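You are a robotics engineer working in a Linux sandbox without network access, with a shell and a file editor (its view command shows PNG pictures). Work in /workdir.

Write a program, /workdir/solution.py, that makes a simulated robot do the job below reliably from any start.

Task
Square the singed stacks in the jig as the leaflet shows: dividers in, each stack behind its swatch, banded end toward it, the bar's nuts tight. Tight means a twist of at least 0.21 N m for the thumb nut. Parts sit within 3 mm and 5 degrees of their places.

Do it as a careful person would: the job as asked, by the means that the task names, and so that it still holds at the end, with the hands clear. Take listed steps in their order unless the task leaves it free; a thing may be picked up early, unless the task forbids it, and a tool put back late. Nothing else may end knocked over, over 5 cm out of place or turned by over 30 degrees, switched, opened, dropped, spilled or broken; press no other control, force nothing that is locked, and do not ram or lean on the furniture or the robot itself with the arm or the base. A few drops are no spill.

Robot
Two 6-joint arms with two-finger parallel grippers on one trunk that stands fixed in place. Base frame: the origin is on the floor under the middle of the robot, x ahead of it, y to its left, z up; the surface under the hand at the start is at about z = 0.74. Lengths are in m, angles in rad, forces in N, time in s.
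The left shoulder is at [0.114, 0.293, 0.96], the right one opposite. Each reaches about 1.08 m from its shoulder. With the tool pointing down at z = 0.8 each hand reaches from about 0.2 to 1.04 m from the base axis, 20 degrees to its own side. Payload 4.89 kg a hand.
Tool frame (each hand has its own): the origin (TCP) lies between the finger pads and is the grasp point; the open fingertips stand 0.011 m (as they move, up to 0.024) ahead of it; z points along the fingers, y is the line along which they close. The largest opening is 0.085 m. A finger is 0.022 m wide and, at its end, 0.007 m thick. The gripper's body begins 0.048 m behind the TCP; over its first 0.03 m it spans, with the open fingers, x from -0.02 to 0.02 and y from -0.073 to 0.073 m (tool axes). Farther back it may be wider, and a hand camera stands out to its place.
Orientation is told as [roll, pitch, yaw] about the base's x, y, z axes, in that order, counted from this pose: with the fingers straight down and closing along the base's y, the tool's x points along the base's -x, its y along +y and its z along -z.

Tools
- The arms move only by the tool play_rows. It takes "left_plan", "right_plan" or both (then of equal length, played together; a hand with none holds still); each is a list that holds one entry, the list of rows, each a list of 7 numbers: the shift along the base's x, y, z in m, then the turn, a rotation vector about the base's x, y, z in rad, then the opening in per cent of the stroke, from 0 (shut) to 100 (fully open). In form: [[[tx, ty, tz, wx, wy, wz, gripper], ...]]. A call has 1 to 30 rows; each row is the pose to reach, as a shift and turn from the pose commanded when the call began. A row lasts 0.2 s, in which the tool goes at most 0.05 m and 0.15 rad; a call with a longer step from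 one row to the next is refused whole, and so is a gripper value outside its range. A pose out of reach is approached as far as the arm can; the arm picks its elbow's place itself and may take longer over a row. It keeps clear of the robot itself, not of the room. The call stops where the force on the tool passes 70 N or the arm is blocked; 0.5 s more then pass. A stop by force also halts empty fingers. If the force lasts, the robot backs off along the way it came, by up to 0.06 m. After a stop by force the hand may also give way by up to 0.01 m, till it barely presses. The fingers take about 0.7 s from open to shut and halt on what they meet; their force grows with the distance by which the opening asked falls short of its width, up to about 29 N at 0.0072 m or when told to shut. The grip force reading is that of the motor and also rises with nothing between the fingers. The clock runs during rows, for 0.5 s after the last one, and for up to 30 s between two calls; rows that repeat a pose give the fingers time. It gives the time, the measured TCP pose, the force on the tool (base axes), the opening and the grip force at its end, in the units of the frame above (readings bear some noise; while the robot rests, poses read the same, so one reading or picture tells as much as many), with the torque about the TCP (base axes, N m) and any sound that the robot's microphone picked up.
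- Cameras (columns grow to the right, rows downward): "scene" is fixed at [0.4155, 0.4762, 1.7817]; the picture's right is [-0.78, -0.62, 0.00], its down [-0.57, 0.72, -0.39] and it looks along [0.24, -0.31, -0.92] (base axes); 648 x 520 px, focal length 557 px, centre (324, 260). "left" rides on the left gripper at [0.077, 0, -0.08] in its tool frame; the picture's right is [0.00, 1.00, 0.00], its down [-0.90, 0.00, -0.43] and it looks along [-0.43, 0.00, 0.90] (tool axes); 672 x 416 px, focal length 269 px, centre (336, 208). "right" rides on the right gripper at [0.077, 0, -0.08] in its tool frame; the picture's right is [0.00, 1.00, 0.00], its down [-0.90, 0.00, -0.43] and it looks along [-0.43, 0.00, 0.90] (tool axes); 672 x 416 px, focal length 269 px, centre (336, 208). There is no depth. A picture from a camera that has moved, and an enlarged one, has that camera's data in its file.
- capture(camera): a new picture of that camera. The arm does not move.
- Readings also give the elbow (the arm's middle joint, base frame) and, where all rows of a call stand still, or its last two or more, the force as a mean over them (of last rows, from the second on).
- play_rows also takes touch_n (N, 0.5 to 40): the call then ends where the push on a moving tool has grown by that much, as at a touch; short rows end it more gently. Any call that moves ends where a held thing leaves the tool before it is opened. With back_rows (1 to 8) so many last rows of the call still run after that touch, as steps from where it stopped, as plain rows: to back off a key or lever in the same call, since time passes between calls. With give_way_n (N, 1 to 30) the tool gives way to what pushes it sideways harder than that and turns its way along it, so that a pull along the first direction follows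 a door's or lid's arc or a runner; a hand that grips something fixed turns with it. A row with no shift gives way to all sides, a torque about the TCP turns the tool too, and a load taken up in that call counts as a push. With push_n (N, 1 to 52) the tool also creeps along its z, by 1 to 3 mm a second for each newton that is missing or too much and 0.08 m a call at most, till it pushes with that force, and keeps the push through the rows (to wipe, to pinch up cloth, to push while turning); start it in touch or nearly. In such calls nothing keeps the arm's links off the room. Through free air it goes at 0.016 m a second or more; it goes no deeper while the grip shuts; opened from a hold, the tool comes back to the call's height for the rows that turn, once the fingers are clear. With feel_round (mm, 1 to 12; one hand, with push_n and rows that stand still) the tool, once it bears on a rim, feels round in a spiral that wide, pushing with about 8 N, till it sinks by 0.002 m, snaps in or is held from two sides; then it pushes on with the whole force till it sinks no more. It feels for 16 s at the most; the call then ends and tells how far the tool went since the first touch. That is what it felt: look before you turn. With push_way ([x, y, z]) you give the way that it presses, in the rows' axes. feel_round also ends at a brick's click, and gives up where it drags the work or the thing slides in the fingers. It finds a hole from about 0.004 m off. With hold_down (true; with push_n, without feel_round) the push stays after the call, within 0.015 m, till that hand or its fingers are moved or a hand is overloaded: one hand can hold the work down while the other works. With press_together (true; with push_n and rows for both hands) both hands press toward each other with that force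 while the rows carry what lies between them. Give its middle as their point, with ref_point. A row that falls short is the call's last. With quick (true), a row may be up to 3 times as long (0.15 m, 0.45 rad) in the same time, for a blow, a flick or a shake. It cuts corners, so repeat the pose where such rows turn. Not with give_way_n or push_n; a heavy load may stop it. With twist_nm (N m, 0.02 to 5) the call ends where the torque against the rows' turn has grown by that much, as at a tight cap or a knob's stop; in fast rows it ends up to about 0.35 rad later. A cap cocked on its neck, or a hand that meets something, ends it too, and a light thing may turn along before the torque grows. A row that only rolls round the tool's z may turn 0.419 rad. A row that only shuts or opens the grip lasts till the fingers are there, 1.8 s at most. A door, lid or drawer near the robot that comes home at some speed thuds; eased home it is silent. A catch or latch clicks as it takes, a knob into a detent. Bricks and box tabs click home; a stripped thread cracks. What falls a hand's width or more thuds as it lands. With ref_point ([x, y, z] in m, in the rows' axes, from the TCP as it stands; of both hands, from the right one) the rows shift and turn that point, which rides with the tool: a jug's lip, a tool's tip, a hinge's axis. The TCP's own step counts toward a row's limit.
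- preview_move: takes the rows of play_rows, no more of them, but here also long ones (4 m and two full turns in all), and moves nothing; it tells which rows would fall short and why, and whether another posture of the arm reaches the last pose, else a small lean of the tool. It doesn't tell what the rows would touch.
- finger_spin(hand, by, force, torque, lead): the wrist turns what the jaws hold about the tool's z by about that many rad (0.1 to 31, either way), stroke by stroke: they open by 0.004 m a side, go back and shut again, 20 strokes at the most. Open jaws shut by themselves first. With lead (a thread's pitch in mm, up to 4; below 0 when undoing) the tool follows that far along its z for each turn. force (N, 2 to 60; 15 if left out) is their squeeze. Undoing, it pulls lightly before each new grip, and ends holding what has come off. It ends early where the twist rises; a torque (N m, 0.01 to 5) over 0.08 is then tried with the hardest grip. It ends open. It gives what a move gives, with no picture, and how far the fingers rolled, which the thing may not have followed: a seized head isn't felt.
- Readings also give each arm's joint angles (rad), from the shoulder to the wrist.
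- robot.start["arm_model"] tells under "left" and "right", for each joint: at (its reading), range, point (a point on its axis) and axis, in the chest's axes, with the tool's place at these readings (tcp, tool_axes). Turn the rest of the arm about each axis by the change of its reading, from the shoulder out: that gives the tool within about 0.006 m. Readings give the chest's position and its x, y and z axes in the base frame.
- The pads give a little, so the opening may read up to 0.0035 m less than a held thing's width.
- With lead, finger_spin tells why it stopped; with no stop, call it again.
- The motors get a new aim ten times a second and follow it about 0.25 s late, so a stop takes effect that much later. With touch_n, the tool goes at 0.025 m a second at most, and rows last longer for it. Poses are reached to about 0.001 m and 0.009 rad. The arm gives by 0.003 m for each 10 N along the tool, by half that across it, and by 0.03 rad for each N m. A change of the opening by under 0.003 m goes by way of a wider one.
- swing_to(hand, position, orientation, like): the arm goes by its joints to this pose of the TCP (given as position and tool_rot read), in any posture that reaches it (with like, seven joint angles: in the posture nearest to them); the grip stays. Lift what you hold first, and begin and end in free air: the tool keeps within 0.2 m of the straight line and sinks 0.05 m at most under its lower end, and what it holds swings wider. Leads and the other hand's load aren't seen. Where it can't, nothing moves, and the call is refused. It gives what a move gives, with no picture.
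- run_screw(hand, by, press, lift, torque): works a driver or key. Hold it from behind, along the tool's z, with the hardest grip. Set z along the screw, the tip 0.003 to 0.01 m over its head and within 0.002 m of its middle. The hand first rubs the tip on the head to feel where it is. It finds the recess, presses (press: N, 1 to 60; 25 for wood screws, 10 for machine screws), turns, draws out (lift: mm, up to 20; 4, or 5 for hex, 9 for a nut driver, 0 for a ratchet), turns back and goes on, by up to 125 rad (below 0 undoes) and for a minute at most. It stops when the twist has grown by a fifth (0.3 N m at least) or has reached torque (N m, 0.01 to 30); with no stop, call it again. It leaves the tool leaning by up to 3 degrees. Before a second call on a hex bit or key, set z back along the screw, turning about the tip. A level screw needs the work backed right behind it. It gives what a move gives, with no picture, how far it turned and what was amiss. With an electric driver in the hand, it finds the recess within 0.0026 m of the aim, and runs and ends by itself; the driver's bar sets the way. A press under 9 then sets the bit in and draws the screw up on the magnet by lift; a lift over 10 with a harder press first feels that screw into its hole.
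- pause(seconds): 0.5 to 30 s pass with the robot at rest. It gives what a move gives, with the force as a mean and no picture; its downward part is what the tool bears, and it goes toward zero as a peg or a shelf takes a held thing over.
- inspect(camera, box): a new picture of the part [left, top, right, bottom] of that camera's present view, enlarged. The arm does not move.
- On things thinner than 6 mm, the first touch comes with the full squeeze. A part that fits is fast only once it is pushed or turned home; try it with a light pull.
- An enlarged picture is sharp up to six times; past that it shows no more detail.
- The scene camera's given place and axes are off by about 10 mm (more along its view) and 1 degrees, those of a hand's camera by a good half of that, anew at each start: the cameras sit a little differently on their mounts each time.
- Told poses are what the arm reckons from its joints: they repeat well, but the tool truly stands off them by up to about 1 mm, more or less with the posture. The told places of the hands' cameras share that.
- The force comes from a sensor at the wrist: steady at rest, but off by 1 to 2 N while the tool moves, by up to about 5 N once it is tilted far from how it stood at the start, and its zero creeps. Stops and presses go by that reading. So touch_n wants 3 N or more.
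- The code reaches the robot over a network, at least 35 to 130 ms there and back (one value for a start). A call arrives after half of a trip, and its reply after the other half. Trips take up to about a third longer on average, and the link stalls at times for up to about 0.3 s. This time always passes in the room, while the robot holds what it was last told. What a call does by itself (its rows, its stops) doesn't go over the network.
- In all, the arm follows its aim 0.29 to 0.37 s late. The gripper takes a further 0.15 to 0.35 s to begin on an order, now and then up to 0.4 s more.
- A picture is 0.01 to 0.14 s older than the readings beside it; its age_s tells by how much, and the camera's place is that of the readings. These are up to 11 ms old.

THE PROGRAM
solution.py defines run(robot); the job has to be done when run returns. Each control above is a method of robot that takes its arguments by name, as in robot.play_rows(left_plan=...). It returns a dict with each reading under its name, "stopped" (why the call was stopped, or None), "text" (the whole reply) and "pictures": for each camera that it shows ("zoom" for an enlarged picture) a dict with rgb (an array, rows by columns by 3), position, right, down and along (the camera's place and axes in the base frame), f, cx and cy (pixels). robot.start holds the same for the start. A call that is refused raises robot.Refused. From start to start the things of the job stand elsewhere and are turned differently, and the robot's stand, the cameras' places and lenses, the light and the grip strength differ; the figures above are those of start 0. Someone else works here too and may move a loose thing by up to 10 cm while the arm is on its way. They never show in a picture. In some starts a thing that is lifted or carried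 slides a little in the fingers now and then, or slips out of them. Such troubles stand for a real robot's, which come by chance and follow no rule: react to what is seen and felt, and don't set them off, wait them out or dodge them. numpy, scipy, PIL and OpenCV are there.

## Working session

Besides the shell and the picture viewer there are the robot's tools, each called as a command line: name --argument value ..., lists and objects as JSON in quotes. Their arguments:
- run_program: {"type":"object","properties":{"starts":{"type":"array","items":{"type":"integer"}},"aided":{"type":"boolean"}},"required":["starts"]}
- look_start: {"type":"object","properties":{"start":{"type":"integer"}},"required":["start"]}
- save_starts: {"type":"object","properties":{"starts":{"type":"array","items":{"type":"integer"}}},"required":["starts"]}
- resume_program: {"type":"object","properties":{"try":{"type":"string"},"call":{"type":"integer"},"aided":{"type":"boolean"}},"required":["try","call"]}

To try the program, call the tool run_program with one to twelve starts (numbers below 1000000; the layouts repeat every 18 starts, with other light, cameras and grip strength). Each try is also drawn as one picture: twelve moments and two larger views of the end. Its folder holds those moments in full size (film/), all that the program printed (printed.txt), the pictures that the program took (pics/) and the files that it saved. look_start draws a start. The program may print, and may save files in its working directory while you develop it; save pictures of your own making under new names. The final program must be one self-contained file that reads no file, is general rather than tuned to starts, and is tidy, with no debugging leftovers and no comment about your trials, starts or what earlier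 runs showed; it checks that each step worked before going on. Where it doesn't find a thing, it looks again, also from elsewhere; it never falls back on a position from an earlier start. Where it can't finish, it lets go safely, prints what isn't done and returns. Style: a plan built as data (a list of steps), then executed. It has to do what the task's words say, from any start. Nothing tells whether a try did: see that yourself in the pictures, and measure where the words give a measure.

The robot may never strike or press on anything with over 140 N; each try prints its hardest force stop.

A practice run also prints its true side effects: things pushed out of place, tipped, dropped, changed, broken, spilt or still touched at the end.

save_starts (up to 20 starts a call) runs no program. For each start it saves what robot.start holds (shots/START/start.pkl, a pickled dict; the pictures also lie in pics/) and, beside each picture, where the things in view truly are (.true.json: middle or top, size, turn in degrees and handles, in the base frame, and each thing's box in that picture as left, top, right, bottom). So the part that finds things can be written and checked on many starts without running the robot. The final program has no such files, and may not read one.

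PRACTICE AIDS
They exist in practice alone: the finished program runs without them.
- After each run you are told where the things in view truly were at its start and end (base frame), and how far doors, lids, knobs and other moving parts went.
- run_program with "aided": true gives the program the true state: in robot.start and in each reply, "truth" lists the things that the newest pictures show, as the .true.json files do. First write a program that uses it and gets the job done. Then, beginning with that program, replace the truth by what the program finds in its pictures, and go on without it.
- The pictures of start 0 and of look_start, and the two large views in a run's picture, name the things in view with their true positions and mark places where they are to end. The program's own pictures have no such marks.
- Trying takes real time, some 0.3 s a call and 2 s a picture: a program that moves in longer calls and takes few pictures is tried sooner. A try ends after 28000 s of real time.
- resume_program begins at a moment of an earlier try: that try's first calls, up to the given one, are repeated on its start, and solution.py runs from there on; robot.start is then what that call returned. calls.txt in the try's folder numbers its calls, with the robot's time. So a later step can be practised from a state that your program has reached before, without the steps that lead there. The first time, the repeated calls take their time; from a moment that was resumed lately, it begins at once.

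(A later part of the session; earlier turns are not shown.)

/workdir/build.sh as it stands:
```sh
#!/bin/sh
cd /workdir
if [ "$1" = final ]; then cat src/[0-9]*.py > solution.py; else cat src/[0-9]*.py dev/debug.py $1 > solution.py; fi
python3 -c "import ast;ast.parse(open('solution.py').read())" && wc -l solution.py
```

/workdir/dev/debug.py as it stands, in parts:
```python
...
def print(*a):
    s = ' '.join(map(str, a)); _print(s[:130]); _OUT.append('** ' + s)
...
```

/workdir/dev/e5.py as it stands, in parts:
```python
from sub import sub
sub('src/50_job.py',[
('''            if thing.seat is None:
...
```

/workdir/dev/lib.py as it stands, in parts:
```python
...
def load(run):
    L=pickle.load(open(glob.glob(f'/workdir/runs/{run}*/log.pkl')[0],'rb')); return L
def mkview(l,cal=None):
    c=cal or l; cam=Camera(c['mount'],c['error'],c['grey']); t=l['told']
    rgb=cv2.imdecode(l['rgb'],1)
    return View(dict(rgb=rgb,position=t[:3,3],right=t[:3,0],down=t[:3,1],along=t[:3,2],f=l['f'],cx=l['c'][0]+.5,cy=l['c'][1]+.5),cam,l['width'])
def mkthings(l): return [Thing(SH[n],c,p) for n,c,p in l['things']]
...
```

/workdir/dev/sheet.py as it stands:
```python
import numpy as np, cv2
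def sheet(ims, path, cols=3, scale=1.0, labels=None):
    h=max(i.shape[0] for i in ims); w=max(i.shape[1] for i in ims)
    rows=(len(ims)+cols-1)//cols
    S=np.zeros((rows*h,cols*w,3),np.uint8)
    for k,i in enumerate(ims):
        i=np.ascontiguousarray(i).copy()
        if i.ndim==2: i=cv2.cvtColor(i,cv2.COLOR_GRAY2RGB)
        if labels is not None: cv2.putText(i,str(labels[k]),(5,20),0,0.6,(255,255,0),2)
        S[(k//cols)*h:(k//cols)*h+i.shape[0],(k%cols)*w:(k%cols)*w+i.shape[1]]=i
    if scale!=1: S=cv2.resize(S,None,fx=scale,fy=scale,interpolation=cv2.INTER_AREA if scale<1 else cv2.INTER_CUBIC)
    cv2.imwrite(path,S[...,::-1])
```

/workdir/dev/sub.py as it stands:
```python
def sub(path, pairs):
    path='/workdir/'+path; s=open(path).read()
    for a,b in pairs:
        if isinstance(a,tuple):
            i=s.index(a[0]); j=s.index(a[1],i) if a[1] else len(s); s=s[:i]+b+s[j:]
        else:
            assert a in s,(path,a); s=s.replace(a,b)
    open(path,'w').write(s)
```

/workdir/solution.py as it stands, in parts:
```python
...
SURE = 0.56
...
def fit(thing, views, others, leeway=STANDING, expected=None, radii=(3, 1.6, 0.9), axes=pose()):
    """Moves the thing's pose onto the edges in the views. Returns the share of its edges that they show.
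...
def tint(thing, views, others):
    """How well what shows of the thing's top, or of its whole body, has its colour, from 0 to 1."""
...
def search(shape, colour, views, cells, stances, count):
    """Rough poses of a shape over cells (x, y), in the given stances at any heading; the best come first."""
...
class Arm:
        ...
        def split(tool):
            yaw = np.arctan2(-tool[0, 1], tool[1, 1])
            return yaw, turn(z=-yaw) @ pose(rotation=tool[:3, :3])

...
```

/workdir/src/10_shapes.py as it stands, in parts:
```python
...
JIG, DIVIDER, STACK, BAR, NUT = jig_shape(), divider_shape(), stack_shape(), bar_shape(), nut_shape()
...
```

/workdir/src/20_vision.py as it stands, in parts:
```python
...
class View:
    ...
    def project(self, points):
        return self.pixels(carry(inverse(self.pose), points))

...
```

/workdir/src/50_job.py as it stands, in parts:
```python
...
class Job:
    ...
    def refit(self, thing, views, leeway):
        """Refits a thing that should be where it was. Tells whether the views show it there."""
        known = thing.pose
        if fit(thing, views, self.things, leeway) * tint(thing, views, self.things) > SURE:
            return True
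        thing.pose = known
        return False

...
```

```bash
cd /workdir && ./build.sh final && grep -n "MOVE\|^\*\*\|resting\|HUNT brass\|fit brass nut\|load slid" runs/029_start45/log.txt | grep -v "load slid \[ *-\?[01]\.[0-9]* *-\?[01]\.[0-9]* *-\?[012]\.[0-9]* " | cut -c1-190
```

```text
2136 solution.py
2:  plan 3.5s MOVE grey stack c=1.5 w=32 tip=[ 0. -6. 73.] lean=0>0 seat
11:** grey stack behind its swatch: chaos stack
61:  plan 0.5s MOVE grey stack c=1.5 w=32 tip=[ 0. -6. 73.] lean=0>0 seat
70:** grey stack behind its swatch: chaos stack
121:  plan 0.7s MOVE grey stack c=1.3 w=32 tip=[ 0. -6. 68.] lean=0>0 park[499.4  15.9 801.8]up[  0.   0. 100.]
149:  fit_resting 0.1s grey stack 0.79 [499.4  16.8 801.8]up[ -0.   0. 100.]
151:  plan 0.4s MOVE grey stack c=1.8 w=32 tip=[ 0. -6. 73.] lean=0>0 seat
196:  plan 0.5s MOVE steel bar c=2.7 w=28 tip=[0. 0. 2.] lean=0>0 seat
205:** clamp bar onto the studs: chaos bar
272:  plan 0.0s MOVE steel bar c=2.7 w=28 tip=[0. 0. 2.] lean=0>0 seat
281:** clamp bar onto the studs: chaos bar
344:  plan 0.3s MOVE steel bar c=6.0 w=28 tip=[0. 0. 2.] lean=0>0 park[639.4 355.9 747.5]up[  0.   0. 100.]
361:  load slid [-0.  -0.   4.6 -0.   0.1 -0.1] jigsup=0.77
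365:  load slid [-0.  -0.   4.7 -0.   0.1 -0.1] jigsup=0.80
377:  fit_resting 0.1s steel bar 0.99 [640.8 356.3 745.8]up[ -0.   0. 100.]
379:  plan 0.0s MOVE steel bar c=2.6 w=28 tip=[0. 0. 2.] lean=0>0 seat
414:  plan 0.8s MOVE brass nut c=0.7 w=29 tip=[0. 0. 4.] lean=0>0 seat
417:  fit brass nut v[90] sup=1.00 tint=0.20 d=[ 0.2 -0.3  0.2 -0.  -0.   0. ]
418:** thumb nuts tight: the brass nut is not where it was
446:  run 5.3s HUNT brass nut v[91, 92, 93, 94, 95, 96, 97, 98] 0.92[864.2 622.4 756.7]up[  0.  -0. 100.] 0.89[864.2 622.4 756.7]up[  0.  -0. 100.]
453:  run 3.5s HUNT brass nut v[99, 100, 101] 0.88[864.4 622.3 757.2]up[  0.   0. 100.] 0.88[864.4 622.3 757.2]up[  0.   0. 100.]
470:  plan 0.5s MOVE brass nut c=0.7 w=29 tip=[0. 0. 4.] lean=0>0 seat
474:  fit brass nut v[105] sup=1.00 tint=1.00 d=[-0.6 -0.5  0.1 -0.  -0.   0. ]
480:** thumb nuts tight: chaos nut
509:  run 5.0s HUNT brass nut v[106, 107, 108, 109, 110, 111, 112, 113] 0.86[884.4 652.8 757.8]up[   0.   -0. -100.] 0.45[864.1 622.3 826. ]up[  0.  -0. 100.]
516:  run 3.2s HUNT brass nut v[114, 115, 116] 0.87[885.1 653.3 756.7]up[  -0.    0. -100.] 0.86[885.1 653.3 756.7]up[   0.    0. -100.] 0.86[885.1 653.3 756.7]up[   0.   -0. -100.]
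533:  plan 3.3s MOVE brass nut c=3.4 w=29 tip=[ 4. -0.  8.] lean=35>55 park[819.4 475.9 764.1]up[-100.   -0.    0.]
536:  fit brass nut v[120] sup=0.83 tint=0.98 d=[ 0.5 -0.3 -0.7  0.   0.1  0. ]
543:  fit brass nut v[121] sup=0.74 tint=0.90 d=[-0.5  0.1 -1.   0.  -0.   0. ]
549:  fit brass nut v[122] sup=0.79 tint=0.78 d=[ 1.2  0.2  0.5 -0.  -0.   0. ]
565:  fit_resting 0.1s brass nut 0.63 [822.8 474.6 763.2]up[-100.   -0.    2.]
567:  plan 0.9s MOVE brass nut c=1.6 w=29 tip=[ 8. -0. 12.] lean=34>55 park[819.4 475.9 757.1]up[  0.   0. 100.]
570:  fit brass nut v[126] sup=0.89 tint=1.00 d=[-0.2 -0.  -0.3  0.1  0.2  0. ]
577:  fit brass nut v[127] sup=0.96 tint=1.00 d=[-0.1 -0.3  0.5 -0.  -0.  -0. ]
582:  fit brass nut v[128] sup=1.00 tint=0.35 d=[ 0.   0.1 -0.4  0.   0.   0. ]
596:  fit_resting 0.1s brass nut 1.00 [820.2 473.9 757.1]up[  0.   0. 100.]
598:  plan 0.6s MOVE brass nut c=0.7 w=29 tip=[0. 0. 4.] lean=0>0 seat
601:  fit brass nut v[132] sup=0.95 tint=1.00 d=[-1.2 -0.7  0.   0.   0.  -0. ]
607:** thumb nuts tight: chaos nut
612:  fit brass nut v[133] sup=0.98 tint=1.00 d=[-0.3 -0.2  0.3 -0.  -0.  -0. ]
616:  fit brass nut v[134] sup=0.98 tint=1.00 d=[ 0. -0.  0. -0. -0.  0.]
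648:  run 6.9s HUNT brass nut v[135, 136, 137, 138, 139, 140, 141, 142] 0.91[820.5 473.9 756.5]up[ -0.   0. 100.] 0.88[820.4 473.9 756.5]up[  0.  -0. 100.]
656:  run 3.4s HUNT brass nut v[143, 144, 145] 1.00[820.6 473.9 757.1]up[ -0.   0. 100.] 1.00[820.6 473.9 757.1]up[ -0.   0. 100.]
673:  plan 0.6s MOVE brass nut c=0.7 w=29 tip=[0. 0. 4.] lean=0>0 seat
676:  fit brass nut v[149] sup=1.00 tint=1.00 d=[ 0.9 -0.6  0.  -0.   0.  -0. ]
684:** thumb nuts tight: the fingers did not close on the brass nut as they should
712:  run 6.1s HUNT brass nut v[150, 151, 152, 153, 154, 155, 156, 157] 0.88[882.3 512.2 756.4]up[ -0.   0. 100.] 0.00[821.2 472.8 756.5]up[ -0.   0. 100.]
720:  run 3.3s HUNT brass nut v[158, 159, 160] 1.00[882.5 511.8 757.1]up[ -0.   0. 100.] 0.99[882.4 511.8 757.1]up[ -0.   0. 100.]
737:  plan 0.5s MOVE brass nut c=0.7 w=29 tip=[0. 0. 4.] lean=0>0 seat
740:  fit brass nut v[164] sup=1.00 tint=1.00 d=[ 0.8 -0.7  0.1 -0.  -0.   0. ]
745:** thumb nuts tight: the fingers met something on their way to the brass nut
773:  run 6.0s HUNT brass nut v[165, 166, 167, 168, 169, 170, 171, 172] 0.90[882.5 512.4 756. ]up[  0.  -0. 100.] 0.88[882.5 512.4 755.9]up[ -0.   0. 100.]
781:  run 2.7s HUNT brass nut v[173, 174, 175] 1.00[882.4 511.9 757.5]up[ -0.  -0. 100.] 0.99[882.4 511.9 757.5]up[ -0.  -0. 100.]
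798:  plan 0.2s MOVE brass nut c=0.7 w=29 tip=[0. 0. 4.] lean=0>0 seat
801:  fit brass nut v[179] sup=1.00 tint=1.00 d=[-0.  -0.1  0.1 -0.   0.  -0. ]
808:  fit brass nut v[180] sup=0.93 tint=1.00 d=[ 0.1  0.4  0.   0.  -0.  -0. ]
813:  fit brass nut v[181] sup=0.95 tint=1.00 d=[ 0.1  0.4  0.3 -0.  -0.  -0. ]
829:  misfit brass nut [ 0.1  0.4  1.  -0.3  0.   0. ]
831:  plan 0.2s MOVE brass nut c=0.7 w=29 tip=[0. 0. 4.] lean=0>0 seat
834:  fit brass nut v[184] sup=0.96 tint=0.55 d=[-0.3 -0.2  0.3 -0.  -0.  -0.3]
835:** thumb nuts tight: the brass nut is not where it was
867:  run 5.2s HUNT brass nut v[185, 186, 187, 188, 189, 190, 191, 192] 0.82[745.8 540.1 756.8]up[ -0.  -0. 100.] 0.81[745.8 540.1 756.8]up[  0.  -0. 100.]
874:  run 2.9s HUNT brass nut v[193, 194, 195] 0.70[746.2 540.2 757.3]up[ -0.  -0. 100.] 0.69[746.2 540.2 757.4]up[ -0.  -0. 100.]
891:  plan 0.3s MOVE brass nut c=0.7 w=29 tip=[0. 0. 4.] lean=0>0 seat
894:  fit brass nut v[199] sup=1.00 tint=1.00 d=[ 0.3  0.1  0.2 -0.   0.   0. ]
901:  fit brass nut v[200] sup=0.95 tint=1.00 d=[-0.1  1.5  1.9 -0.   0.   0. ]
907:  fit brass nut v[201] sup=0.86 tint=1.00 d=[-0.1  0.4  0.5 -0.   0.  -0. ]
924:  misfit brass nut [ 0.4  0.6  1.1 -0.1 -0.1  0. ]
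930:** All steps are done.
```

```bash
cd /workdir && sed -n 475,490p runs/029_start45/log.txt | cut -c1-230; sed -n 674,686p runs/029_start45/log.txt | cut -c1-200; cd dev; python3 - <<'EOF'
from lib import *
L=load('029_start45'); ims=[]
for i in (90,184,128,149):
    v=mkview(L[i]); t=[t for t in mkthings(L[i]) if t.shape is NUT]; c=min([v.project(x.middle) for x in t],key=lambda u:np.linalg.norm(u-(336,200)))
    im=cv2.getRectSubPix(v.rgb,(110,110),tuple(map(float,c))); ims.append(cv2.resize(im,None,fx=3,fy=3)); print(i,im[55-10,55],im[55,55+12],v.camera.grey)
cv2.imwrite('../tmp/v.png',np.hstack(ims)[...,::-1])
EOF
```

```text
   [485] t=1289 play l [3]  p=[864.6 622.5 878.9] w=37.6 F=[-0.4  0.1  0.4] T=[ 5. -8.  1.]  
   [486] t=1291 play l [4]  p=[864.6 622.5 879. ] w=37.6 F=[0.1 0.  0.1] T=[7. 1. 2.]  
   [487] t=1296 play l [21] {'touch_n': 6} p=[864.3 622.2 775.8] w=37.6 F=[-0.8  0.2  0.3] T=[  3. -11.   1.]  
   [488] t=1297 play l [4]  p=[864.3 622.2 775.9] w=29.6 F=[-0.3  0.3  0.5] T=[ 2. -1.  0.]  
   [489] t=1300 play l [8] {'touch_n': 12} p=[864.  622.1 811. ] w=29.6 F=[-0.1 -0.3 -1. ] T=[12. -2.  1.]  
** thumb nuts tight: chaos nut
== recover at call 490
   [490] t=1301 play l [4]  p=[864.  622.  810.7] w=29.6 F=[ 0.3  0.2 -0.8] T=[4. 5. 1.]  
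   [491] t=1303 play l [8] {'touch_n': 12} p=[864.  622.  846.2] w=0.0 F=[-0.2  0.2 -0.7] T=[ 5. -5. -1.]  
   [492] t=1305 play l [4]  p=[864.  621.9 846.3] w=6.1 F=[-0.4  0.1 -0.4] T=[ 5. -6. -1.]  
   [493] t=1307 play l [5]  p=[864.3 621.9 892.3] w=6.1 F=[-0.3  0.  -0.5] T=[ 6. -4. -2.]  
   [494] t=1309 play l [4]  p=[864.3 621.9 892.2] w=85.3 F=[-0.5 -0.1 -0.5] T=[ 8. -8. -1.]  
   [495] t=1311 play l [6]  p=[ 863.9  622.2 1060. ] w=85.3 F=[ 0.1 -0.2  0.3] T=[10.  2. -2.]  
   [496] t=1317 play l [26]  p=[ 578.   375.  1149.8] w=85.3 F=[0.3 0.2 0.3] T=[ 6.  4. -1.]  
   [497] pic 106
   [498] t=1321 play l [14]  p=[ 817.   486.  1150.3] w=85.3 F=[-0.4 -0.1 -0.2] T=[ 8. -8.  2.]  
   [622] t=1662 play l [17]  p=[820.7 473.8 879.1] w=84.8 F=[-0.2 -0.3 -0.5] T=[ 9. -7.  3.]  
   [623] pic 149
  fit brass nut v[149] sup=1.00 tint=1.00 d=[ 0.9 -0.6  0.  -0.   0.  -0. ]
   [624] t=1664 play l [3]  p=[820.5 473.7 880.2] w=38.4 F=[-0.7 -0.2 -0.5] T=[  7. -13.   0.]  
   [625] t=1665 play l [4]  p=[820.5 473.7 880.2] w=38.4 F=[-0.7 -0.1 -0.5] T=[  8. -13.   2.]  
   [626] t=1670 play l [21] {'touch_n': 6} p=[820.4 473.7 776.1] w=38.4 F=[-0.5  0.1 -0.3] T=[ 8. -9.  2.]  
   [627] t=1672 play l [4]  p=[820.5 473.9 776.2] w=0.0 F=[-0.7  0.2 -0.3] T=[  5. -13.   2.]  
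   [628] t=1674 play l [4]  p=[820.4 473.9 776.2] w=6.1 F=[-0.7  0.3 -0.5] T=[  4. -13.   2.]  
   [629] t=1677 play l [9]  p=[820.2 473.6 892.8] w=6.1 F=[-0.4 -0.3 -1. ] T=[ 11. -10.   3.]  
   [630] t=1679 play l [4]  p=[820.3 473.6 892.7] w=84.8 F=[-0.7 -0.2 -0.9] T=[ 10. -13.   2.]  
** thumb nuts tight: the fingers did not close on the brass nut as they should
== recover at call 631
   [631] t=1681 play l [4]  p=[820.2 473.6 892.7] w=84.8 F=[-0.4  0.  -0.7] T=[  7. -11.   1.]  
90 [234 229 137] [234 230 142] [128. 121. 119.]
184 [230 215 112] [229 227 146] [128. 121. 119.]
128 [203 203 138] [159 153  93] [128. 121. 119.]
149 [156 115  34] [142 100  28] [128. 121. 119.]
```

View /workdir/tmp/v.png

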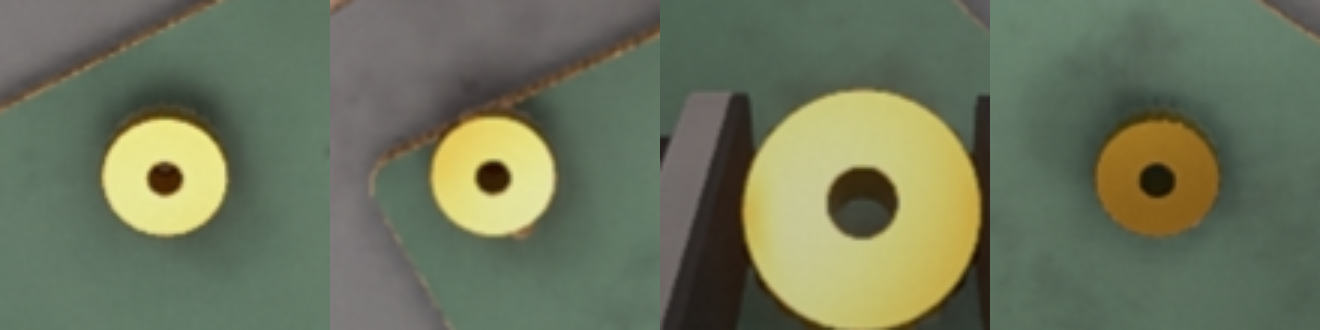

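```bash
cd /workdir/dev && python3 - <<'EOF'
from sub import sub
sub('src/50_job.py',[
('''        """Refits a thing that should be where it was. Tells whether the views show it there."""
        known = thing.pose
        if fit(thing, views, self.things, leeway) * tint(thing, views, self.things) > SURE:''',
'''        """Refits a thing that should be where it was. Tells whether the views show it there, even in a glare."""
        known = thing.pose
        if fit(thing, views, self.things, leeway) * max(tint(thing, views, self.things), 0.68) > SURE:'''),
])
EOF
cd /workdir && ./build.sh final && awk 'length>120' solution.py | wc -l && cp solution.py bak/solution_030.py && cp -r src bak/src_030 && python3 -m pyflakes solution.py
```

```text
2136 solution.py
0
python3.13: No module named pyflakes
```

run_program --starts '[59,60,61,62,63,64]'

```text
start 59: the program ran to its end; ended at 947 s after 246 calls; force stops 0; side effects: none; picture: runs/030_start59/film.png
truly, at the start (base frame, m): squaring jig middle [0.761, 0.156, 0.815], turned -135.0 degrees; black lining stack middle [0.493, -0.06, 0.802], turned -131.0 degrees; blue lining stack middle [0.869, 0.365, 0.802], turned -146.0 degrees; grey lining stack middle [0.586, 0.049, 0.802], turned 49.0 degrees; brown lining stack middle [0.989, 0.445, 0.802], turned -146.0 degrees; divider middle [1.049, 0.485, 0.784], turned -146.0 degrees; divider middle [0.926, 0.402, 0.784], turned -146.0 degrees; divider middle [0.542, -0.002, 0.784], turned -131.0 degrees; clamp bar middle [0.42, -0.098, 0.756], turned -41.0 degrees; thumb nut middle [0.91, 0.563, 0.757], turned 124.0 degrees; thumb nut middle [0.79, 0.483, 0.757], turned 124.0 degrees; divider board middle [0.493, -0.013, 0.75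], turned -131.0 degrees
truly, at the end (base frame, m): squaring jig middle [0.761, 0.156, 0.815], turned -135.0 degrees; black lining stack middle [0.817, 0.211, 0.807], turned -136.0 degrees; blue lining stack middle [0.779, 0.175, 0.807], turned -135.0 degrees; grey lining stack middle [0.743, 0.137, 0.807], turned -135.0 degrees; brown lining stack middle [0.705, 0.1, 0.807], turned -135.0 degrees; divider middle [0.798, 0.193, 0.789], turned -135.0 degrees; divider middle [0.761, 0.156, 0.789], turned -135.0 degrees; divider middle [0.724, 0.118, 0.789], turned -135.0 degrees; clamp bar middle [0.758, 0.159, 0.868], turned 45.0 degrees; thumb nut middle [0.845, 0.246, 0.883], turned 111.0 degrees; thumb nut middle [0.671, 0.072, 0.883], turned 81.0 degrees; divider board middle [0.493, -0.013, 0.75], turned -131.0 degrees; squaring leaflet middle [0.975, 0.053, 0.873], turned -133.0 degrees; sandal leaflet middle [0.471, -0.698, 0.983], turned -135.0 degrees
All steps are done.

start 60: the program ran to its end; ended at 934 s after 237 calls; force stops 0; side effects: none; picture: runs/030_start60/film.png
truly, at the start (base frame, m): squaring jig middle [0.761, 0.156, 0.815], turned -135.0 degrees; black lining stack middle [0.484, -0.065, 0.802], turned -135.0 degrees; blue lining stack middle [0.859, 0.363, 0.802], turned -138.0 degrees; grey lining stack middle [0.585, 0.037, 0.802], turned 45.0 degrees; brown lining stack middle [0.965, 0.461, 0.802], turned -138.0 degrees; divider middle [1.018, 0.509, 0.784], turned -138.0 degrees; divider middle [0.909, 0.409, 0.784], turned -138.0 degrees; divider middle [0.537, -0.011, 0.784], turned -135.0 degrees; clamp bar middle [0.409, -0.098, 0.756], turned -45.0 degrees; thumb nut middle [0.85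, 0.562, 0.757], turned -11.0 degrees; thumb nut middle [0.763, 0.468, 0.757], turned 132.0 degrees; divider board middle [0.488, -0.018, 0.75], turned -135.0 degrees; squaring leaflet middle [0.947, -0.05, 0.873], turned -144.0 degrees
truly, at the end (base frame, m): squaring jig middle [0.761, 0.156, 0.815], turned -135.0 degrees; black lining stack middle [0.816, 0.211, 0.807], turned -135.0 degrees; blue lining stack middle [0.779, 0.174, 0.807], turned -135.0 degrees; grey lining stack middle [0.742, 0.137, 0.807], turned -135.0 degrees; brown lining stack middle [0.705, 0.1, 0.807], turned -135.0 degrees; divider middle [0.797, 0.194, 0.789], turned -135.0 degrees; divider middle [0.76, 0.156, 0.789], turned -135.0 degrees; divider middle [0.724, 0.119, 0.789], turned -135.0 degrees; clamp bar middle [0.758, 0.159, 0.868], turned 45.0 degrees; thumb nut middle [0.845, 0.246, 0.883], turned -24.0 degrees; thumb nut middle [0.671, 0.072, 0.883], turned 99.0 degrees; divider board middle [0.488, -0.018, 0.75], turned -135.0 degrees; squaring leaflet middle [0.947, -0.05, 0.873], turned -144.0 degrees; sandal leaflet middle [0.471, -0.698, 0.983], turned -135.0 degrees
All steps are done.

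start 61: the program ran to its end; ended at 1040 s after 279 calls; force stops 0; side effects: none; picture: runs/030_start61/film.png
truly, at the start (base frame, m): squaring jig middle [0.763, 0.175, 0.815], turned 137.0 degrees; black lining stack middle [0.468, -0.036, 0.802], turned -135.0 degrees; blue lining stack middle [0.876, 0.378, 0.802], turned -133.0 degrees; grey lining stack middle [0.569, 0.066, 0.802], turned 45.0 degrees; brown lining stack middle [0.975, 0.482, 0.802], turned -133.0 degrees; divider middle [1.024, 0.535, 0.784], turned -133.0 degrees; divider middle [0.922, 0.427, 0.784], turned -133.0 degrees; divider middle [0.521, 0.018, 0.784], turned -135.0 degrees; clamp bar middle [0.393, -0.069, 0.756], turned -45.0 degrees; thumb nut middle [0.871, 0.58, 0.757], turned 137.0 degrees; thumb nut middle [0.764, 0.46, 0.758], turned 133.0 degrees; divider board middle [0.472, 0.01, 0.75], turned -135.0 degrees
truly, at the end (base frame, m): squaring jig middle [0.763, 0.175, 0.815], turned 137.0 degrees; black lining stack middle [0.82, 0.12, 0.807], turned 137.0 degrees; blue lining stack middle [0.782, 0.157, 0.807], turned 137.0 degrees; grey lining stack middle [0.743, 0.193, 0.807], turned 137.0 degrees; brown lining stack middle [0.705, 0.229, 0.807], turned 137.0 degrees; divider middle [0.801, 0.139, 0.789], turned 137.0 degrees; divider middle [0.763, 0.175, 0.789], turned 137.0 degrees; divider middle [0.724, 0.21, 0.789], turned 137.0 degrees; clamp bar middle [0.766, 0.179, 0.868], turned -43.0 degrees; thumb nut middle [0.855, 0.093, 0.883], turned 98.0 degrees; thumb nut middle [0.676, 0.262, 0.883], turned 87.0 degrees; sandal leaflet middle [0.471, -0.698, 0.983], turned -135.0 degrees
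clamp bar onto the studs: the steel bar has slipped from the fingers
All steps are done.

start 62: the program ran to its end; ended at 1530 s after 451 calls; force stops 0; side effects: none; picture: runs/030_start62/film.png
truly, at the start (base frame, m): squaring jig middle [0.761, 0.156, 0.815], turned -135.0 degrees; black lining stack middle [0.487, -0.05, 0.802], turned -133.0 degrees; blue lining stack middle [0.89, 0.365, 0.802], turned -131.0 degrees; grey lining stack middle [0.584, 0.055, 0.802], turned 47.0 degrees; brown lining stack middle [1.009, 0.462, 0.802], turned -150.0 degrees; divider middle [1.033, 0.527, 0.784], turned -131.0 degrees; divider middle [0.935, 0.416, 0.784], turned -131.0 degrees; divider middle [0.538, 0.006, 0.784], turned -133.0 degrees; clamp bar middle [0.447, -0.135, 0.756], turned 141.0 degrees; thumb nut middle [0.894, 0.578, 0.757], turned 38.0 degrees; thumb nut middle [0.797, 0.448, 0.758], turned 87.0 degrees; divider board middle [0.489, -0.003, 0.75], turned -133.0 degrees
truly, at the end (base frame, m): squaring jig middle [0.76, 0.156, 0.815], turned -135.0 degrees; black lining stack middle [0.816, 0.211, 0.807], turned -135.0 degrees; blue lining stack middle [0.779, 0.174, 0.807], turned -135.0 degrees; grey lining stack middle [0.742, 0.137, 0.807], turned -135.0 degrees; brown lining stack middle [0.705, 0.101, 0.807], turned -135.0 degrees; divider middle [0.797, 0.193, 0.789], turned -135.0 degrees; divider middle [0.723, 0.119, 0.789], turned -135.0 degrees; divider middle [0.761, 0.156, 0.789], turned -135.0 degrees; clamp bar middle [0.757, 0.158, 0.868], turned -135.0 degrees; thumb nut middle [0.845, 0.245, 0.883], turned 54.0 degrees; thumb nut middle [0.67, 0.072, 0.883], turned 72.0 degrees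; divider board middle [0.489, -0.003, 0.75], turned -133.0 degrees; sandal leaflet middle [0.471, -0.698, 0.983], turned -135.0 degrees; squaring leaflet middle [1.017, 0.067, 0.873], turned -131.0 degrees
grey stack behind its swatch: the grey stack has slid too far in the fingers
clamp bar onto the studs: the arm was stopped on its way: stopped in row 11 (left hand): the held thing left the tool; the commanded pose is now the measured one
thumb nuts tight: the fingers did not close on the brass nut as they should
thumb nuts tight: the fingers met something on their way to the brass nut
All steps are done.

start 63: the program ran to its end; ended at 1043 s after 285 calls; force stops 0; side effects: none; picture: runs/030_start63/film.png
truly, at the start (base frame, m): squaring jig middle [0.761, 0.226, 0.815], turned -135.0 degrees; black lining stack middle [0.488, 0.033, 0.802], turned -134.0 degrees; blue lining stack middle [0.852, 0.42, 0.802], turned -138.0 degrees; grey lining stack middle [0.563, 0.13, 0.802], turned 53.0 degrees; brown lining stack middle [0.959, 0.517, 0.802], turned -138.0 degrees; divider middle [1.013, 0.565, 0.784], turned -138.0 degrees; divider middle [0.902, 0.466, 0.784], turned -138.0 degrees; divider middle [0.523, 0.075, 0.784], turned -127.0 degrees; clamp bar middle [0.408, -0.029, 0.756], turned -37.0 degrees; thumb nut middle [0.864, 0.622, 0.757], turned 132.0 degrees; thumb nut middle [0.746, 0.54, 0.758], turned 128.0 degrees; divider board middle [0.475, 0.061, 0.75], turned -127.0 degrees; squaring leaflet middle [0.884, -0.036, 0.873], turned -134.0 degrees
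truly, at the end (base frame, m): squaring jig middle [0.761, 0.227, 0.815], turned -135.0 degrees; black lining stack middle [0.816, 0.282, 0.807], turned -135.0 degrees; blue lining stack middle [0.779, 0.245, 0.807], turned -135.0 degrees; grey lining stack middle [0.742, 0.208, 0.807], turned -135.0 degrees; brown lining stack middle [0.705, 0.171, 0.807], turned -135.0 degrees; divider middle [0.798, 0.263, 0.789], turned -135.0 degrees; divider middle [0.761, 0.227, 0.789], turned -135.0 degrees; divider middle [0.723, 0.189, 0.789], turned -135.0 degrees; clamp bar middle [0.757, 0.229, 0.868], turned 44.0 degrees; thumb nut middle [0.845, 0.316, 0.883], turned 123.0 degrees; thumb nut middle [0.671, 0.143, 0.883], turned 87.0 degrees; sandal leaflet middle [0.471, -0.627, 0.983], turned -135.0 degrees; squaring leaflet middle [0.884, -0.036, 0.873], turned -134.0 degrees; divider board middle [0.475, 0.061, 0.75], turned -127.0 degrees
thumb nuts tight: the fingers did not close on the brass nut as they should
All steps are done.

start 64: the program ran to its end; ended at 951 s after 256 calls; force stops 0; side effects: none; picture: runs/030_start64/film.png
truly, at the start (base frame, m): squaring jig middle [0.796, 0.12, 0.815], turned -135.0 degrees; black lining stack middle [0.524, -0.063, 0.802], turned 55.0 degrees; blue lining stack middle [0.889, 0.321, 0.802], turned -133.0 degrees; grey lining stack middle [0.609, 0.015, 0.802], turned 55.0 degrees; brown lining stack middle [0.987, 0.426, 0.802], turned -133.0 degrees; divider middle [1.037, 0.479, 0.784], turned -133.0 degrees; divider middle [0.936, 0.37, 0.784], turned -133.0 degrees; divider middle [0.569, -0.041, 0.784], turned -125.0 degrees; clamp bar middle [0.457, -0.147, 0.756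], turned -35.0 degrees; thumb nut middle [0.884, 0.523, 0.757], turned 137.0 degrees; thumb nut middle [0.785, 0.418, 0.757], turned 137.0 degrees; divider board middle [0.522, -0.056, 0.75], turned -125.0 degrees
truly, at the end (base frame, m): squaring jig middle [0.796, 0.12, 0.815], turned -135.0 degrees; black lining stack middle [0.851, 0.177, 0.807], turned -135.0 degrees; blue lining stack middle [0.815, 0.139, 0.807], turned -135.0 degrees; grey lining stack middle [0.778, 0.102, 0.807], turned -135.0 degrees; brown lining stack middle [0.741, 0.064, 0.807], turned -135.0 degrees; divider middle [0.833, 0.158, 0.789], turned -135.0 degrees; divider middle [0.759, 0.084, 0.789], turned -135.0 degrees; divider middle [0.796, 0.121, 0.789], turned 45.0 degrees; clamp bar middle [0.793, 0.123, 0.868], turned 45.0 degrees; thumb nut middle [0.88, 0.21, 0.883], turned 127.0 degrees; thumb nut middle [0.706, 0.036, 0.883], turned 121.0 degrees; squaring leaflet middle [0.968, -0.036, 0.873], turned -133.0 degrees; divider board middle [0.522, -0.056, 0.75], turned -125.0 degrees; sandal leaflet middle [0.507, -0.733, 0.983], turned -135.0 degrees
All steps are done.
```

```bash
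cd /workdir && python3 - <<'EOF'
import ast,re,collections
src=open('solution.py').read(); T=ast.parse(src)
used=collections.Counter(n.id for n in ast.walk(T) if isinstance(n,ast.Name) and isinstance(n.ctx,ast.Load))
used.update(n.attr for n in ast.walk(T) if isinstance(n,ast.Attribute) and isinstance(n.ctx,ast.Load))
defs=[n.name for n in ast.walk(T) if isinstance(n,(ast.FunctionDef,ast.ClassDef))]
for n in T.body:
    if isinstance(n,ast.Assign): defs+=[x.id for t in n.targets for x in ast.walk(t) if isinstance(x,ast.Name)]
    if isinstance(n,(ast.Import,ast.ImportFrom)): defs+=[a.asname or a.name for a in n.names]
print('unused',[d for d in defs if not used[d] and not d.startswith('__')])
for f in ast.walk(T):
    if isinstance(f,ast.FunctionDef):
        st={n.id for n in ast.walk(f) if isinstance(n,ast.Name) and isinstance(n.ctx,ast.Store)}|{a.arg for a in f.args.args}
        ld={n.id for n in ast.walk(f) if isinstance(n,ast.Name) and isinstance(n.ctx,ast.Load)}
        u=st-ld-{'_','self','cls'}
        if u: print(f.name,u)
print([l for l in src.split('\n') if re.search(r'\bopen\(|print\(|pickle|imwrite|truth|sleep|TODO',l)])
EOF
grep -n "#" solution.py | grep -v "# ---" | cut -c1-150; sed -n 40,126p src/00_head.py; cat src/25_hunt.py
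```

```text
unused []
['            print("All steps are done.")', '            print(f"{left[0][0]}: {trouble}")', '    print("Not done: " + "; ".join(name for name, *_ in left[:-1]))']
571:# Ranges of log(red / green), log(green / blue) and log brightness.
931:    # Poses kept, tries for each, and length of a step in mm.
1183:# Where the fingers can span a thing's height: slopes in degrees and places along it in mm.
1313:# How a thing may be set down on its way to its seat, from the last stop to the first: upright, on end or tipping, flat.
1427:    # Spread of the random steps, tries for each set of bends, and sets kept.
1498:# Distance and bearing (degrees) from the shoulder.
1501:# Yaw, pitch and roll in degrees.
1503:# How far over its seat a thing meets the first thing that guides it in.
1506:# Where to aim in one try after another: mm across and along the seat.
1509:# How far a divider may jut out of the jig at one look after another.
    return matrix


def shift(x=0.0, y=0.0, z=0.0):
    return pose((x, y, z))


def turn(x=0.0, y=0.0, z=0.0):
    return pose(rotation=Rotation.from_rotvec([x, y, z]).as_matrix())


def inverse(matrix):
    return pose(-matrix[:3, 3] @ matrix[:3, :3], matrix[:3, :3].T)


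def raised(matrix, height):
    """The same pose at this height, unless it is higher already."""
    return shift(z=max(height - matrix[2, 3], 0)) @ matrix


def carry(matrix, points):
    return np.asarray(points) @ matrix[:3, :3].T + matrix[:3, 3]


def turn_each(matrices, directions):
    """The directions as each of many poses turns them."""
    return directions @ matrices[:, :3, :3].transpose(0, 2, 1)


def carry_each(matrices, points):
    """The points as each of many poses carries them."""
    return turn_each(matrices, points) + matrices[:, None, :3, 3]


def rotvec(matrix):
    return Rotation.from_matrix(matrix[:3, :3]).as_rotvec()


def twist(vector):
    """The pose given by a shift (first three numbers) and a rotation vector."""
    return shift(*vector[:3]) @ turn(*vector[3:])


def twists(vectors):
    places = np.tile(np.eye(4), (len(vectors), 1, 1))
    places[:, :3, 3], places[:, :3, :3] = vectors[:, :3], Rotation.from_rotvec(vectors[:, 3:]).as_matrix()
    return places


def about(point, motions):
    """The motions, made about this point instead of the origin."""
    return shift(*point) @ motions @ shift(*-np.asarray(point))


def untwist(matrix):
    return np.r_[matrix[:3, 3], rotvec(matrix)]


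def heading(matrix):
    return np.arctan2(matrix[1, 0], matrix[0, 0])


def upright(matrix):
    return matrix[2, 2] > np.cos(3 * DEG)


def unit(vectors):
    return vectors / np.maximum(np.linalg.norm(vectors, axis=-1, keepdims=True), 1e-12)


def wrap(angle):
    return (angle + np.pi) % (2 * np.pi) - np.pi


def depth_inside(outline, points):
    """How far inside a convex outline on the level the points lie."""
    return -(points[..., :2] @ outline.equations[:, :2].T + outline.equations[:, 2]).max(-1)


def span(half, step):
    count = int(round(half / step))
    return np.arange(-count, count + 1) * step


POINTING_DOWN = pose(rotation=np.diag([-1.0, 1.0, -1.0]))


class Terrain:
    """How high things stand over each millimetre of the table."""

    def __init__(self, things, floor=0.0):
        corners = np.vstack([thing.corners for thing in things])[:, :2]
        self.origin = corners.min(0) - 40 * MM
        self.heights = np.full(self.cells(corners.max(0) + 40 * MM)[::-1], floor, np.float32)
        self.grown = {}
        for thing in things:
            for cloud, planes in zip(thing.shape.solids.clouds, thing.shape.solids.planes):
                self.add(carry(thing.pose, cloud), planes @ inverse(thing.pose))

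    def cells(self, places):
        return np.rint((places - self.origin) / MM).astype(np.int32)

    def add(self, corners, planes):
        cells = self.cells(corners[:, :2])
        low, high = cells.min(0), cells.max(0) + 1
        covered = cv2.fillConvexPoly(np.zeros((high - low)[::-1], np.uint8), cv2.convexHull(cells - low), 1)
        x, y = np.meshgrid(*(self.origin[axis] + np.arange(low[axis], high[axis]) * MM for axis in (0, 1)))
        tops = np.min([-(a * x + b * y + d) / c for a, b, c, d in planes if c > 0.1], 0)
        patch = self.heights[low[1]:high[1], low[0]:high[0]]
        np.maximum(patch, covered * np.minimum(tops, corners[:, 2].max()), out=patch, casting="unsafe")

    def shortfall(self, points, margin_mm):
        """How far the points must rise to clear everything by the margin; below 0 if they do."""
        if margin_mm not in self.grown:
            kernel = cv2.getStructuringElement(cv2.MORPH_ELLIPSE, (2 * abs(margin_mm) + 1,) * 2)
            self.grown[margin_mm] = (cv2.dilate if margin_mm > 0 else cv2.erode)(self.heights, kernel)
        cells = np.clip(self.cells(points[..., :2]), 0, np.array(self.heights.shape[::-1]) - 1)
        return (self.grown[margin_mm][cells[..., 1], cells[..., 0]] + margin_mm * MM - points[..., 2]).max(-1)

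    def margin(self, points):
        """The widest of a few margins, in mm, that the points keep."""
        return next((margin for margin in (6, 4, 2, 1) if self.shortfall(points, margin) < 0), 0)


class Hunt:
    """A search for a thing that may lie any way up, among things whose places are known.

    Many random poses are drawn where the views show its colour, and the best of them climb by random steps.
    """

    # Poses kept, tries for each, and length of a step in mm.
    ROUNDS = [(2400, 8, 10), (1200, 12, 8), (600, 20, 6), (200, 40, 5), (200, 40, 4), (200, 40, 3),
              (80, 60, 2), (40, 80, 1.3)]

    def __init__(self, thing, views, others, table):
        def few(values, count):
            return np.float32(values[np.linspace(0, len(values) - 1, min(count, len(values))).astype(int)])

        self.thing, self.shape, self.views, self.others, self.table = thing, thing.shape, views, others, table
        self.random = np.random.default_rng(len(views))
        self.points, self.tangents = (few(values, 100) for values in self.shape.all_edges)
        self.core, self.skin = few(self.shape.core, 24), few(self.shape.skin, 150)
        self.weights = edge_weights(self.shape, self.points, self.tangents)
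        self.ways = np.float32(unit(self.random.normal(size=(200, 3))))
        self.facing = np.array([~self.shape.solids.hide(self.points, way, -0.5 * MM) for way in self.ways * 10])
        self.terrain = Terrain(others, table)
        self.layers = []
        for view in views:
            depths = view.depths(others)
            explained = view.depths([other for other in others if other.colour == thing.colour]) < depths + MM
            weight = (0.3 + 0.7 * view.novelty()) * np.where(explained & (depths < 9), 0.5, 1)
            self.layers.append((view, depths, np.float32(view.likeness(thing.colour) * weight)))

    def seeds(self, cells, count):
        """Random poses that rest on the terrain over the cells, most of them with a face downward."""
        levels = self.table + np.arange(0.01, 0.2, 0.02)
        voxels = np.vstack([np.c_[cells, np.full(len(cells), level)] for level in levels])
        voxels = voxels[np.abs(self.terrain.shortfall(voxels[:, None], 8) + 0.035) < 0.05]
        votes, voters = np.ones(len(voxels)), 0
        for view, depths, colour in self.layers:
            rows, columns, shown = view.spot(carry(inverse(view.pose), voxels), depths)
            votes[shown] *= cv2.dilate(colour, np.ones((5, 5)))[rows, columns][shown] + 0.01
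            voters = voters + shown
        chances = votes ** (5 / np.maximum(voters, 1)) * np.minimum(voters, 2) ** 3 + 1e-12
        voxels = self.random.choice(voxels, count, p=chances / chances.sum())
        hull = ConvexHull(self.shape.solids.corners)
        areas = np.linalg.norm(np.cross(*np.diff(hull.points[hull.simplices], axis=1).transpose(1, 0, 2)), axis=1)
        chances = np.r_[0.2, 0.8 * areas / areas.sum()]
        ups = self.random.choice(np.vstack([UP, -hull.equations[:, :3]]), count, p=chances)
        ups = unit(ups + self.random.normal(size=(count, 3)) * self.random.choice([0, 0.1, 0.4], (count, 1)))
        aheads = unit(np.cross(ups, self.random.normal(size=(count, 3))))
        places = np.tile(np.eye(4), (count, 1, 1))
        places[:, :3, :3] = np.stack([aheads, np.cross(ups, aheads), ups], 1)
        places[:, :3, 3] = voxels - (places[:, :3, :3] @ self.random.choice(self.core, count)[..., None])[..., 0]
        rises = in_batches(lambda batch: self.terrain.shortfall(carry_each(batch, self.skin), -3), places)
        places[:, 2, 3] += rises + 6 * MM
        return places

    def rate(self, places, slack):
        """How well each pose agrees with the edges, the colours and the terrain, from 0 to 1."""
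        on_edges = edges_shown = in_colour = core_shown = 0
        for view, depths, colour in self.layers:
            relative = np.float32(inverse(view.pose) @ places)
            rows, columns, shown = view.spot(carry_each(relative, self.core), depths)
            if shown.any():
                in_colour, core_shown = in_colour + (colour[rows, columns] * shown).sum(1), core_shown + shown.sum(1)
                toward_eye = -carry_each(relative, np.float32([self.shape.middle])) @ relative[:, :3, :3]
                edges = carry_each(relative, self.points), turn_each(relative, self.tangents)
                _, misses, shown = view.edge_misses(*edges, depths)
                shown &= self.facing[(toward_eye[:, 0] @ self.ways.T).argmax(1)]
                on_edges = on_edges + (np.clip(1 - misses / slack, 0, 1) * shown) @ self.weights
                edges_shown = edges_shown + shown @ self.weights
        points = carry_each(places, self.skin)
        sunk = np.maximum(self.terrain.shortfall(points, -5), 0)
        afloat = np.maximum(-self.terrain.shortfall(points, 10) - 12 * MM, 0)
        on_edges = on_edges / (edges_shown + 0.4 * self.weights.sum())
        in_colour = in_colour / (core_shown + 0.3 * len(self.core))
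        return on_edges * (0.1 + in_colour) * np.exp(-(sunk + afloat) / (15 * MM))

    def climb(self, places, tries, step):
        """Moves each pose to the best of some tries round it. Returns the poses, the best first."""
        half = (self.shape.high - self.shape.low) / 2
        levers = np.r_[1, 1, 1, np.sqrt(half @ half - half ** 2)]
        steps = self.random.normal(size=(len(places), tries, 6)) * step / levers
        steps *= self.random.random(steps.shape) < 0.5
        steps[:, :1] = 0
        tried = places[:, None] @ about(self.shape.middle, twists(steps.reshape(-1, 6))).reshape(-1, tries, 4, 4)
        scores = in_batches(lambda batch: self.rate(batch, 2 * MM + 1.2 * step), tried.reshape(-1, 4, 4))
        scores = scores.reshape(-1, tries)
        return tried[np.arange(len(tried)), scores.argmax(1)][np.argsort(-scores.max(1))]

    def distinct(self, places, count):
        """The first few of the poses that put the thing in different rooms."""
        found, clouds = [], carry_each(places, self.shape.solids.corners)
        while len(places) and len(found) < count:
            found.append(places[0])
            apart = np.linalg.norm(clouds[:, :, None] - clouds[0], axis=-1).min(2).max(1) > 10 * MM
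            places, clouds = places[apart], clouds[apart]
        return np.array(found)

    def run(self, cells, guess):
        """The likeliest finds as (certainty, thing), the best first."""
        places = np.concatenate([self.climb(self.seeds(cells, 40000), 1, 10 * MM)[:2400], np.tile(guess, (10, 1, 1))])
        half_turns = about(self.shape.middle, twists(np.c_[np.zeros((3, 3)), np.pi * np.eye(3)]))
        for number, (kept, tries, step) in enumerate(self.ROUNDS):
            if number:
                places = places[:kept]
            if number == 4 and not self.shape.reversible:
                turned = (self.distinct(places, 6)[:, None] @ half_turns).reshape(-1, 4, 4)
                places = np.concatenate([places, np.repeat(turned, 5, 0)])
            places = self.climb(places, tries, step * MM)
        finds = [Thing(self.shape, self.thing.colour, place) for place in [*self.distinct(places, 6), guess]]
        finds = [(fit_resting(find, self.views, self.others, self.table), find) for find in finds]
        return sorted([entry for entry in finds if not overlaps(entry[1], self.others)], key=lambda entry: -entry[0])
```

View /workdir/runs/030_start62/film.png

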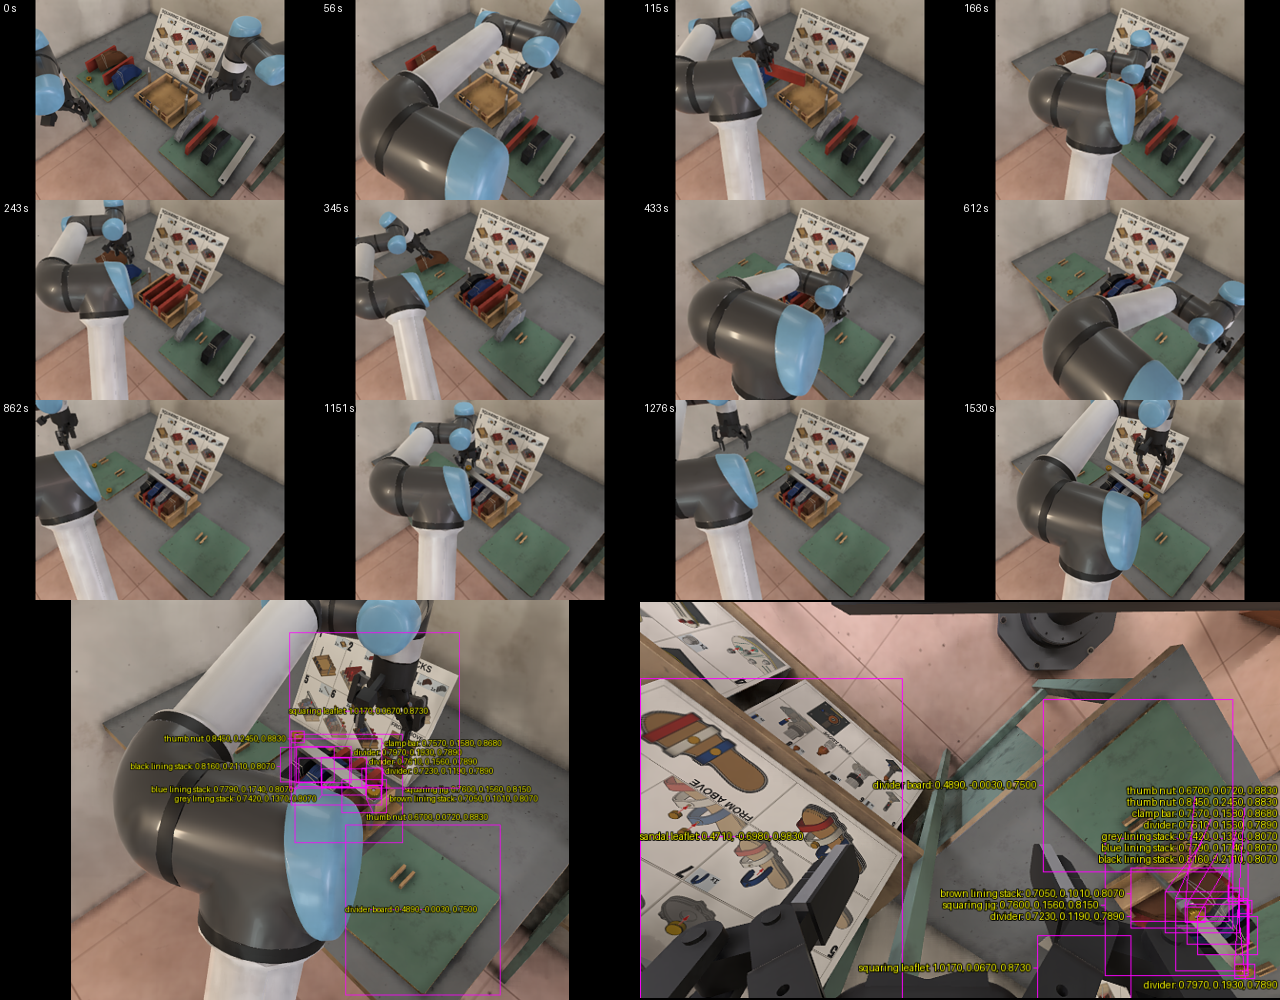

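```bash
cd /workdir && cmp solution.py bak/solution_030.py && echo same && wc -l solution.py && ls runs | tail -8 && ls dev
```

```text
same
2136 solution.py
028_start58
029_start45
030_start59
030_start60
030_start61
030_start62
030_start63
030_start64
ba.py
ba2.py
base.py
brief.py
c.py
collect.py
crop.py
debug.py
e1.py
e2.py
e3.py
e4.py
e5.py
lib.py
meas.py
mj.py
ms.py
orth.py
reach.py
resume.py
sheet.py
show.py
sub.py
t1.py
t10.py
t11.py
t12.py
t13.py
t14.py
t15.py
t16.py
t17.py
t18.py
t19.py
t2.py
t20.py
t21.py
t22.py
t23.py
t24.py
t25.py
t26.py
t27.py
t28.py
t29.py
t3.py
t30.py
t31.py
t32.py
t33.py
t34.py
t35.py
t36.py
t37.py
t38.py
t39.py
t4.py
t40.py
t5.py
t6.py
t7.py
t8.py
t9.py
x.py
```

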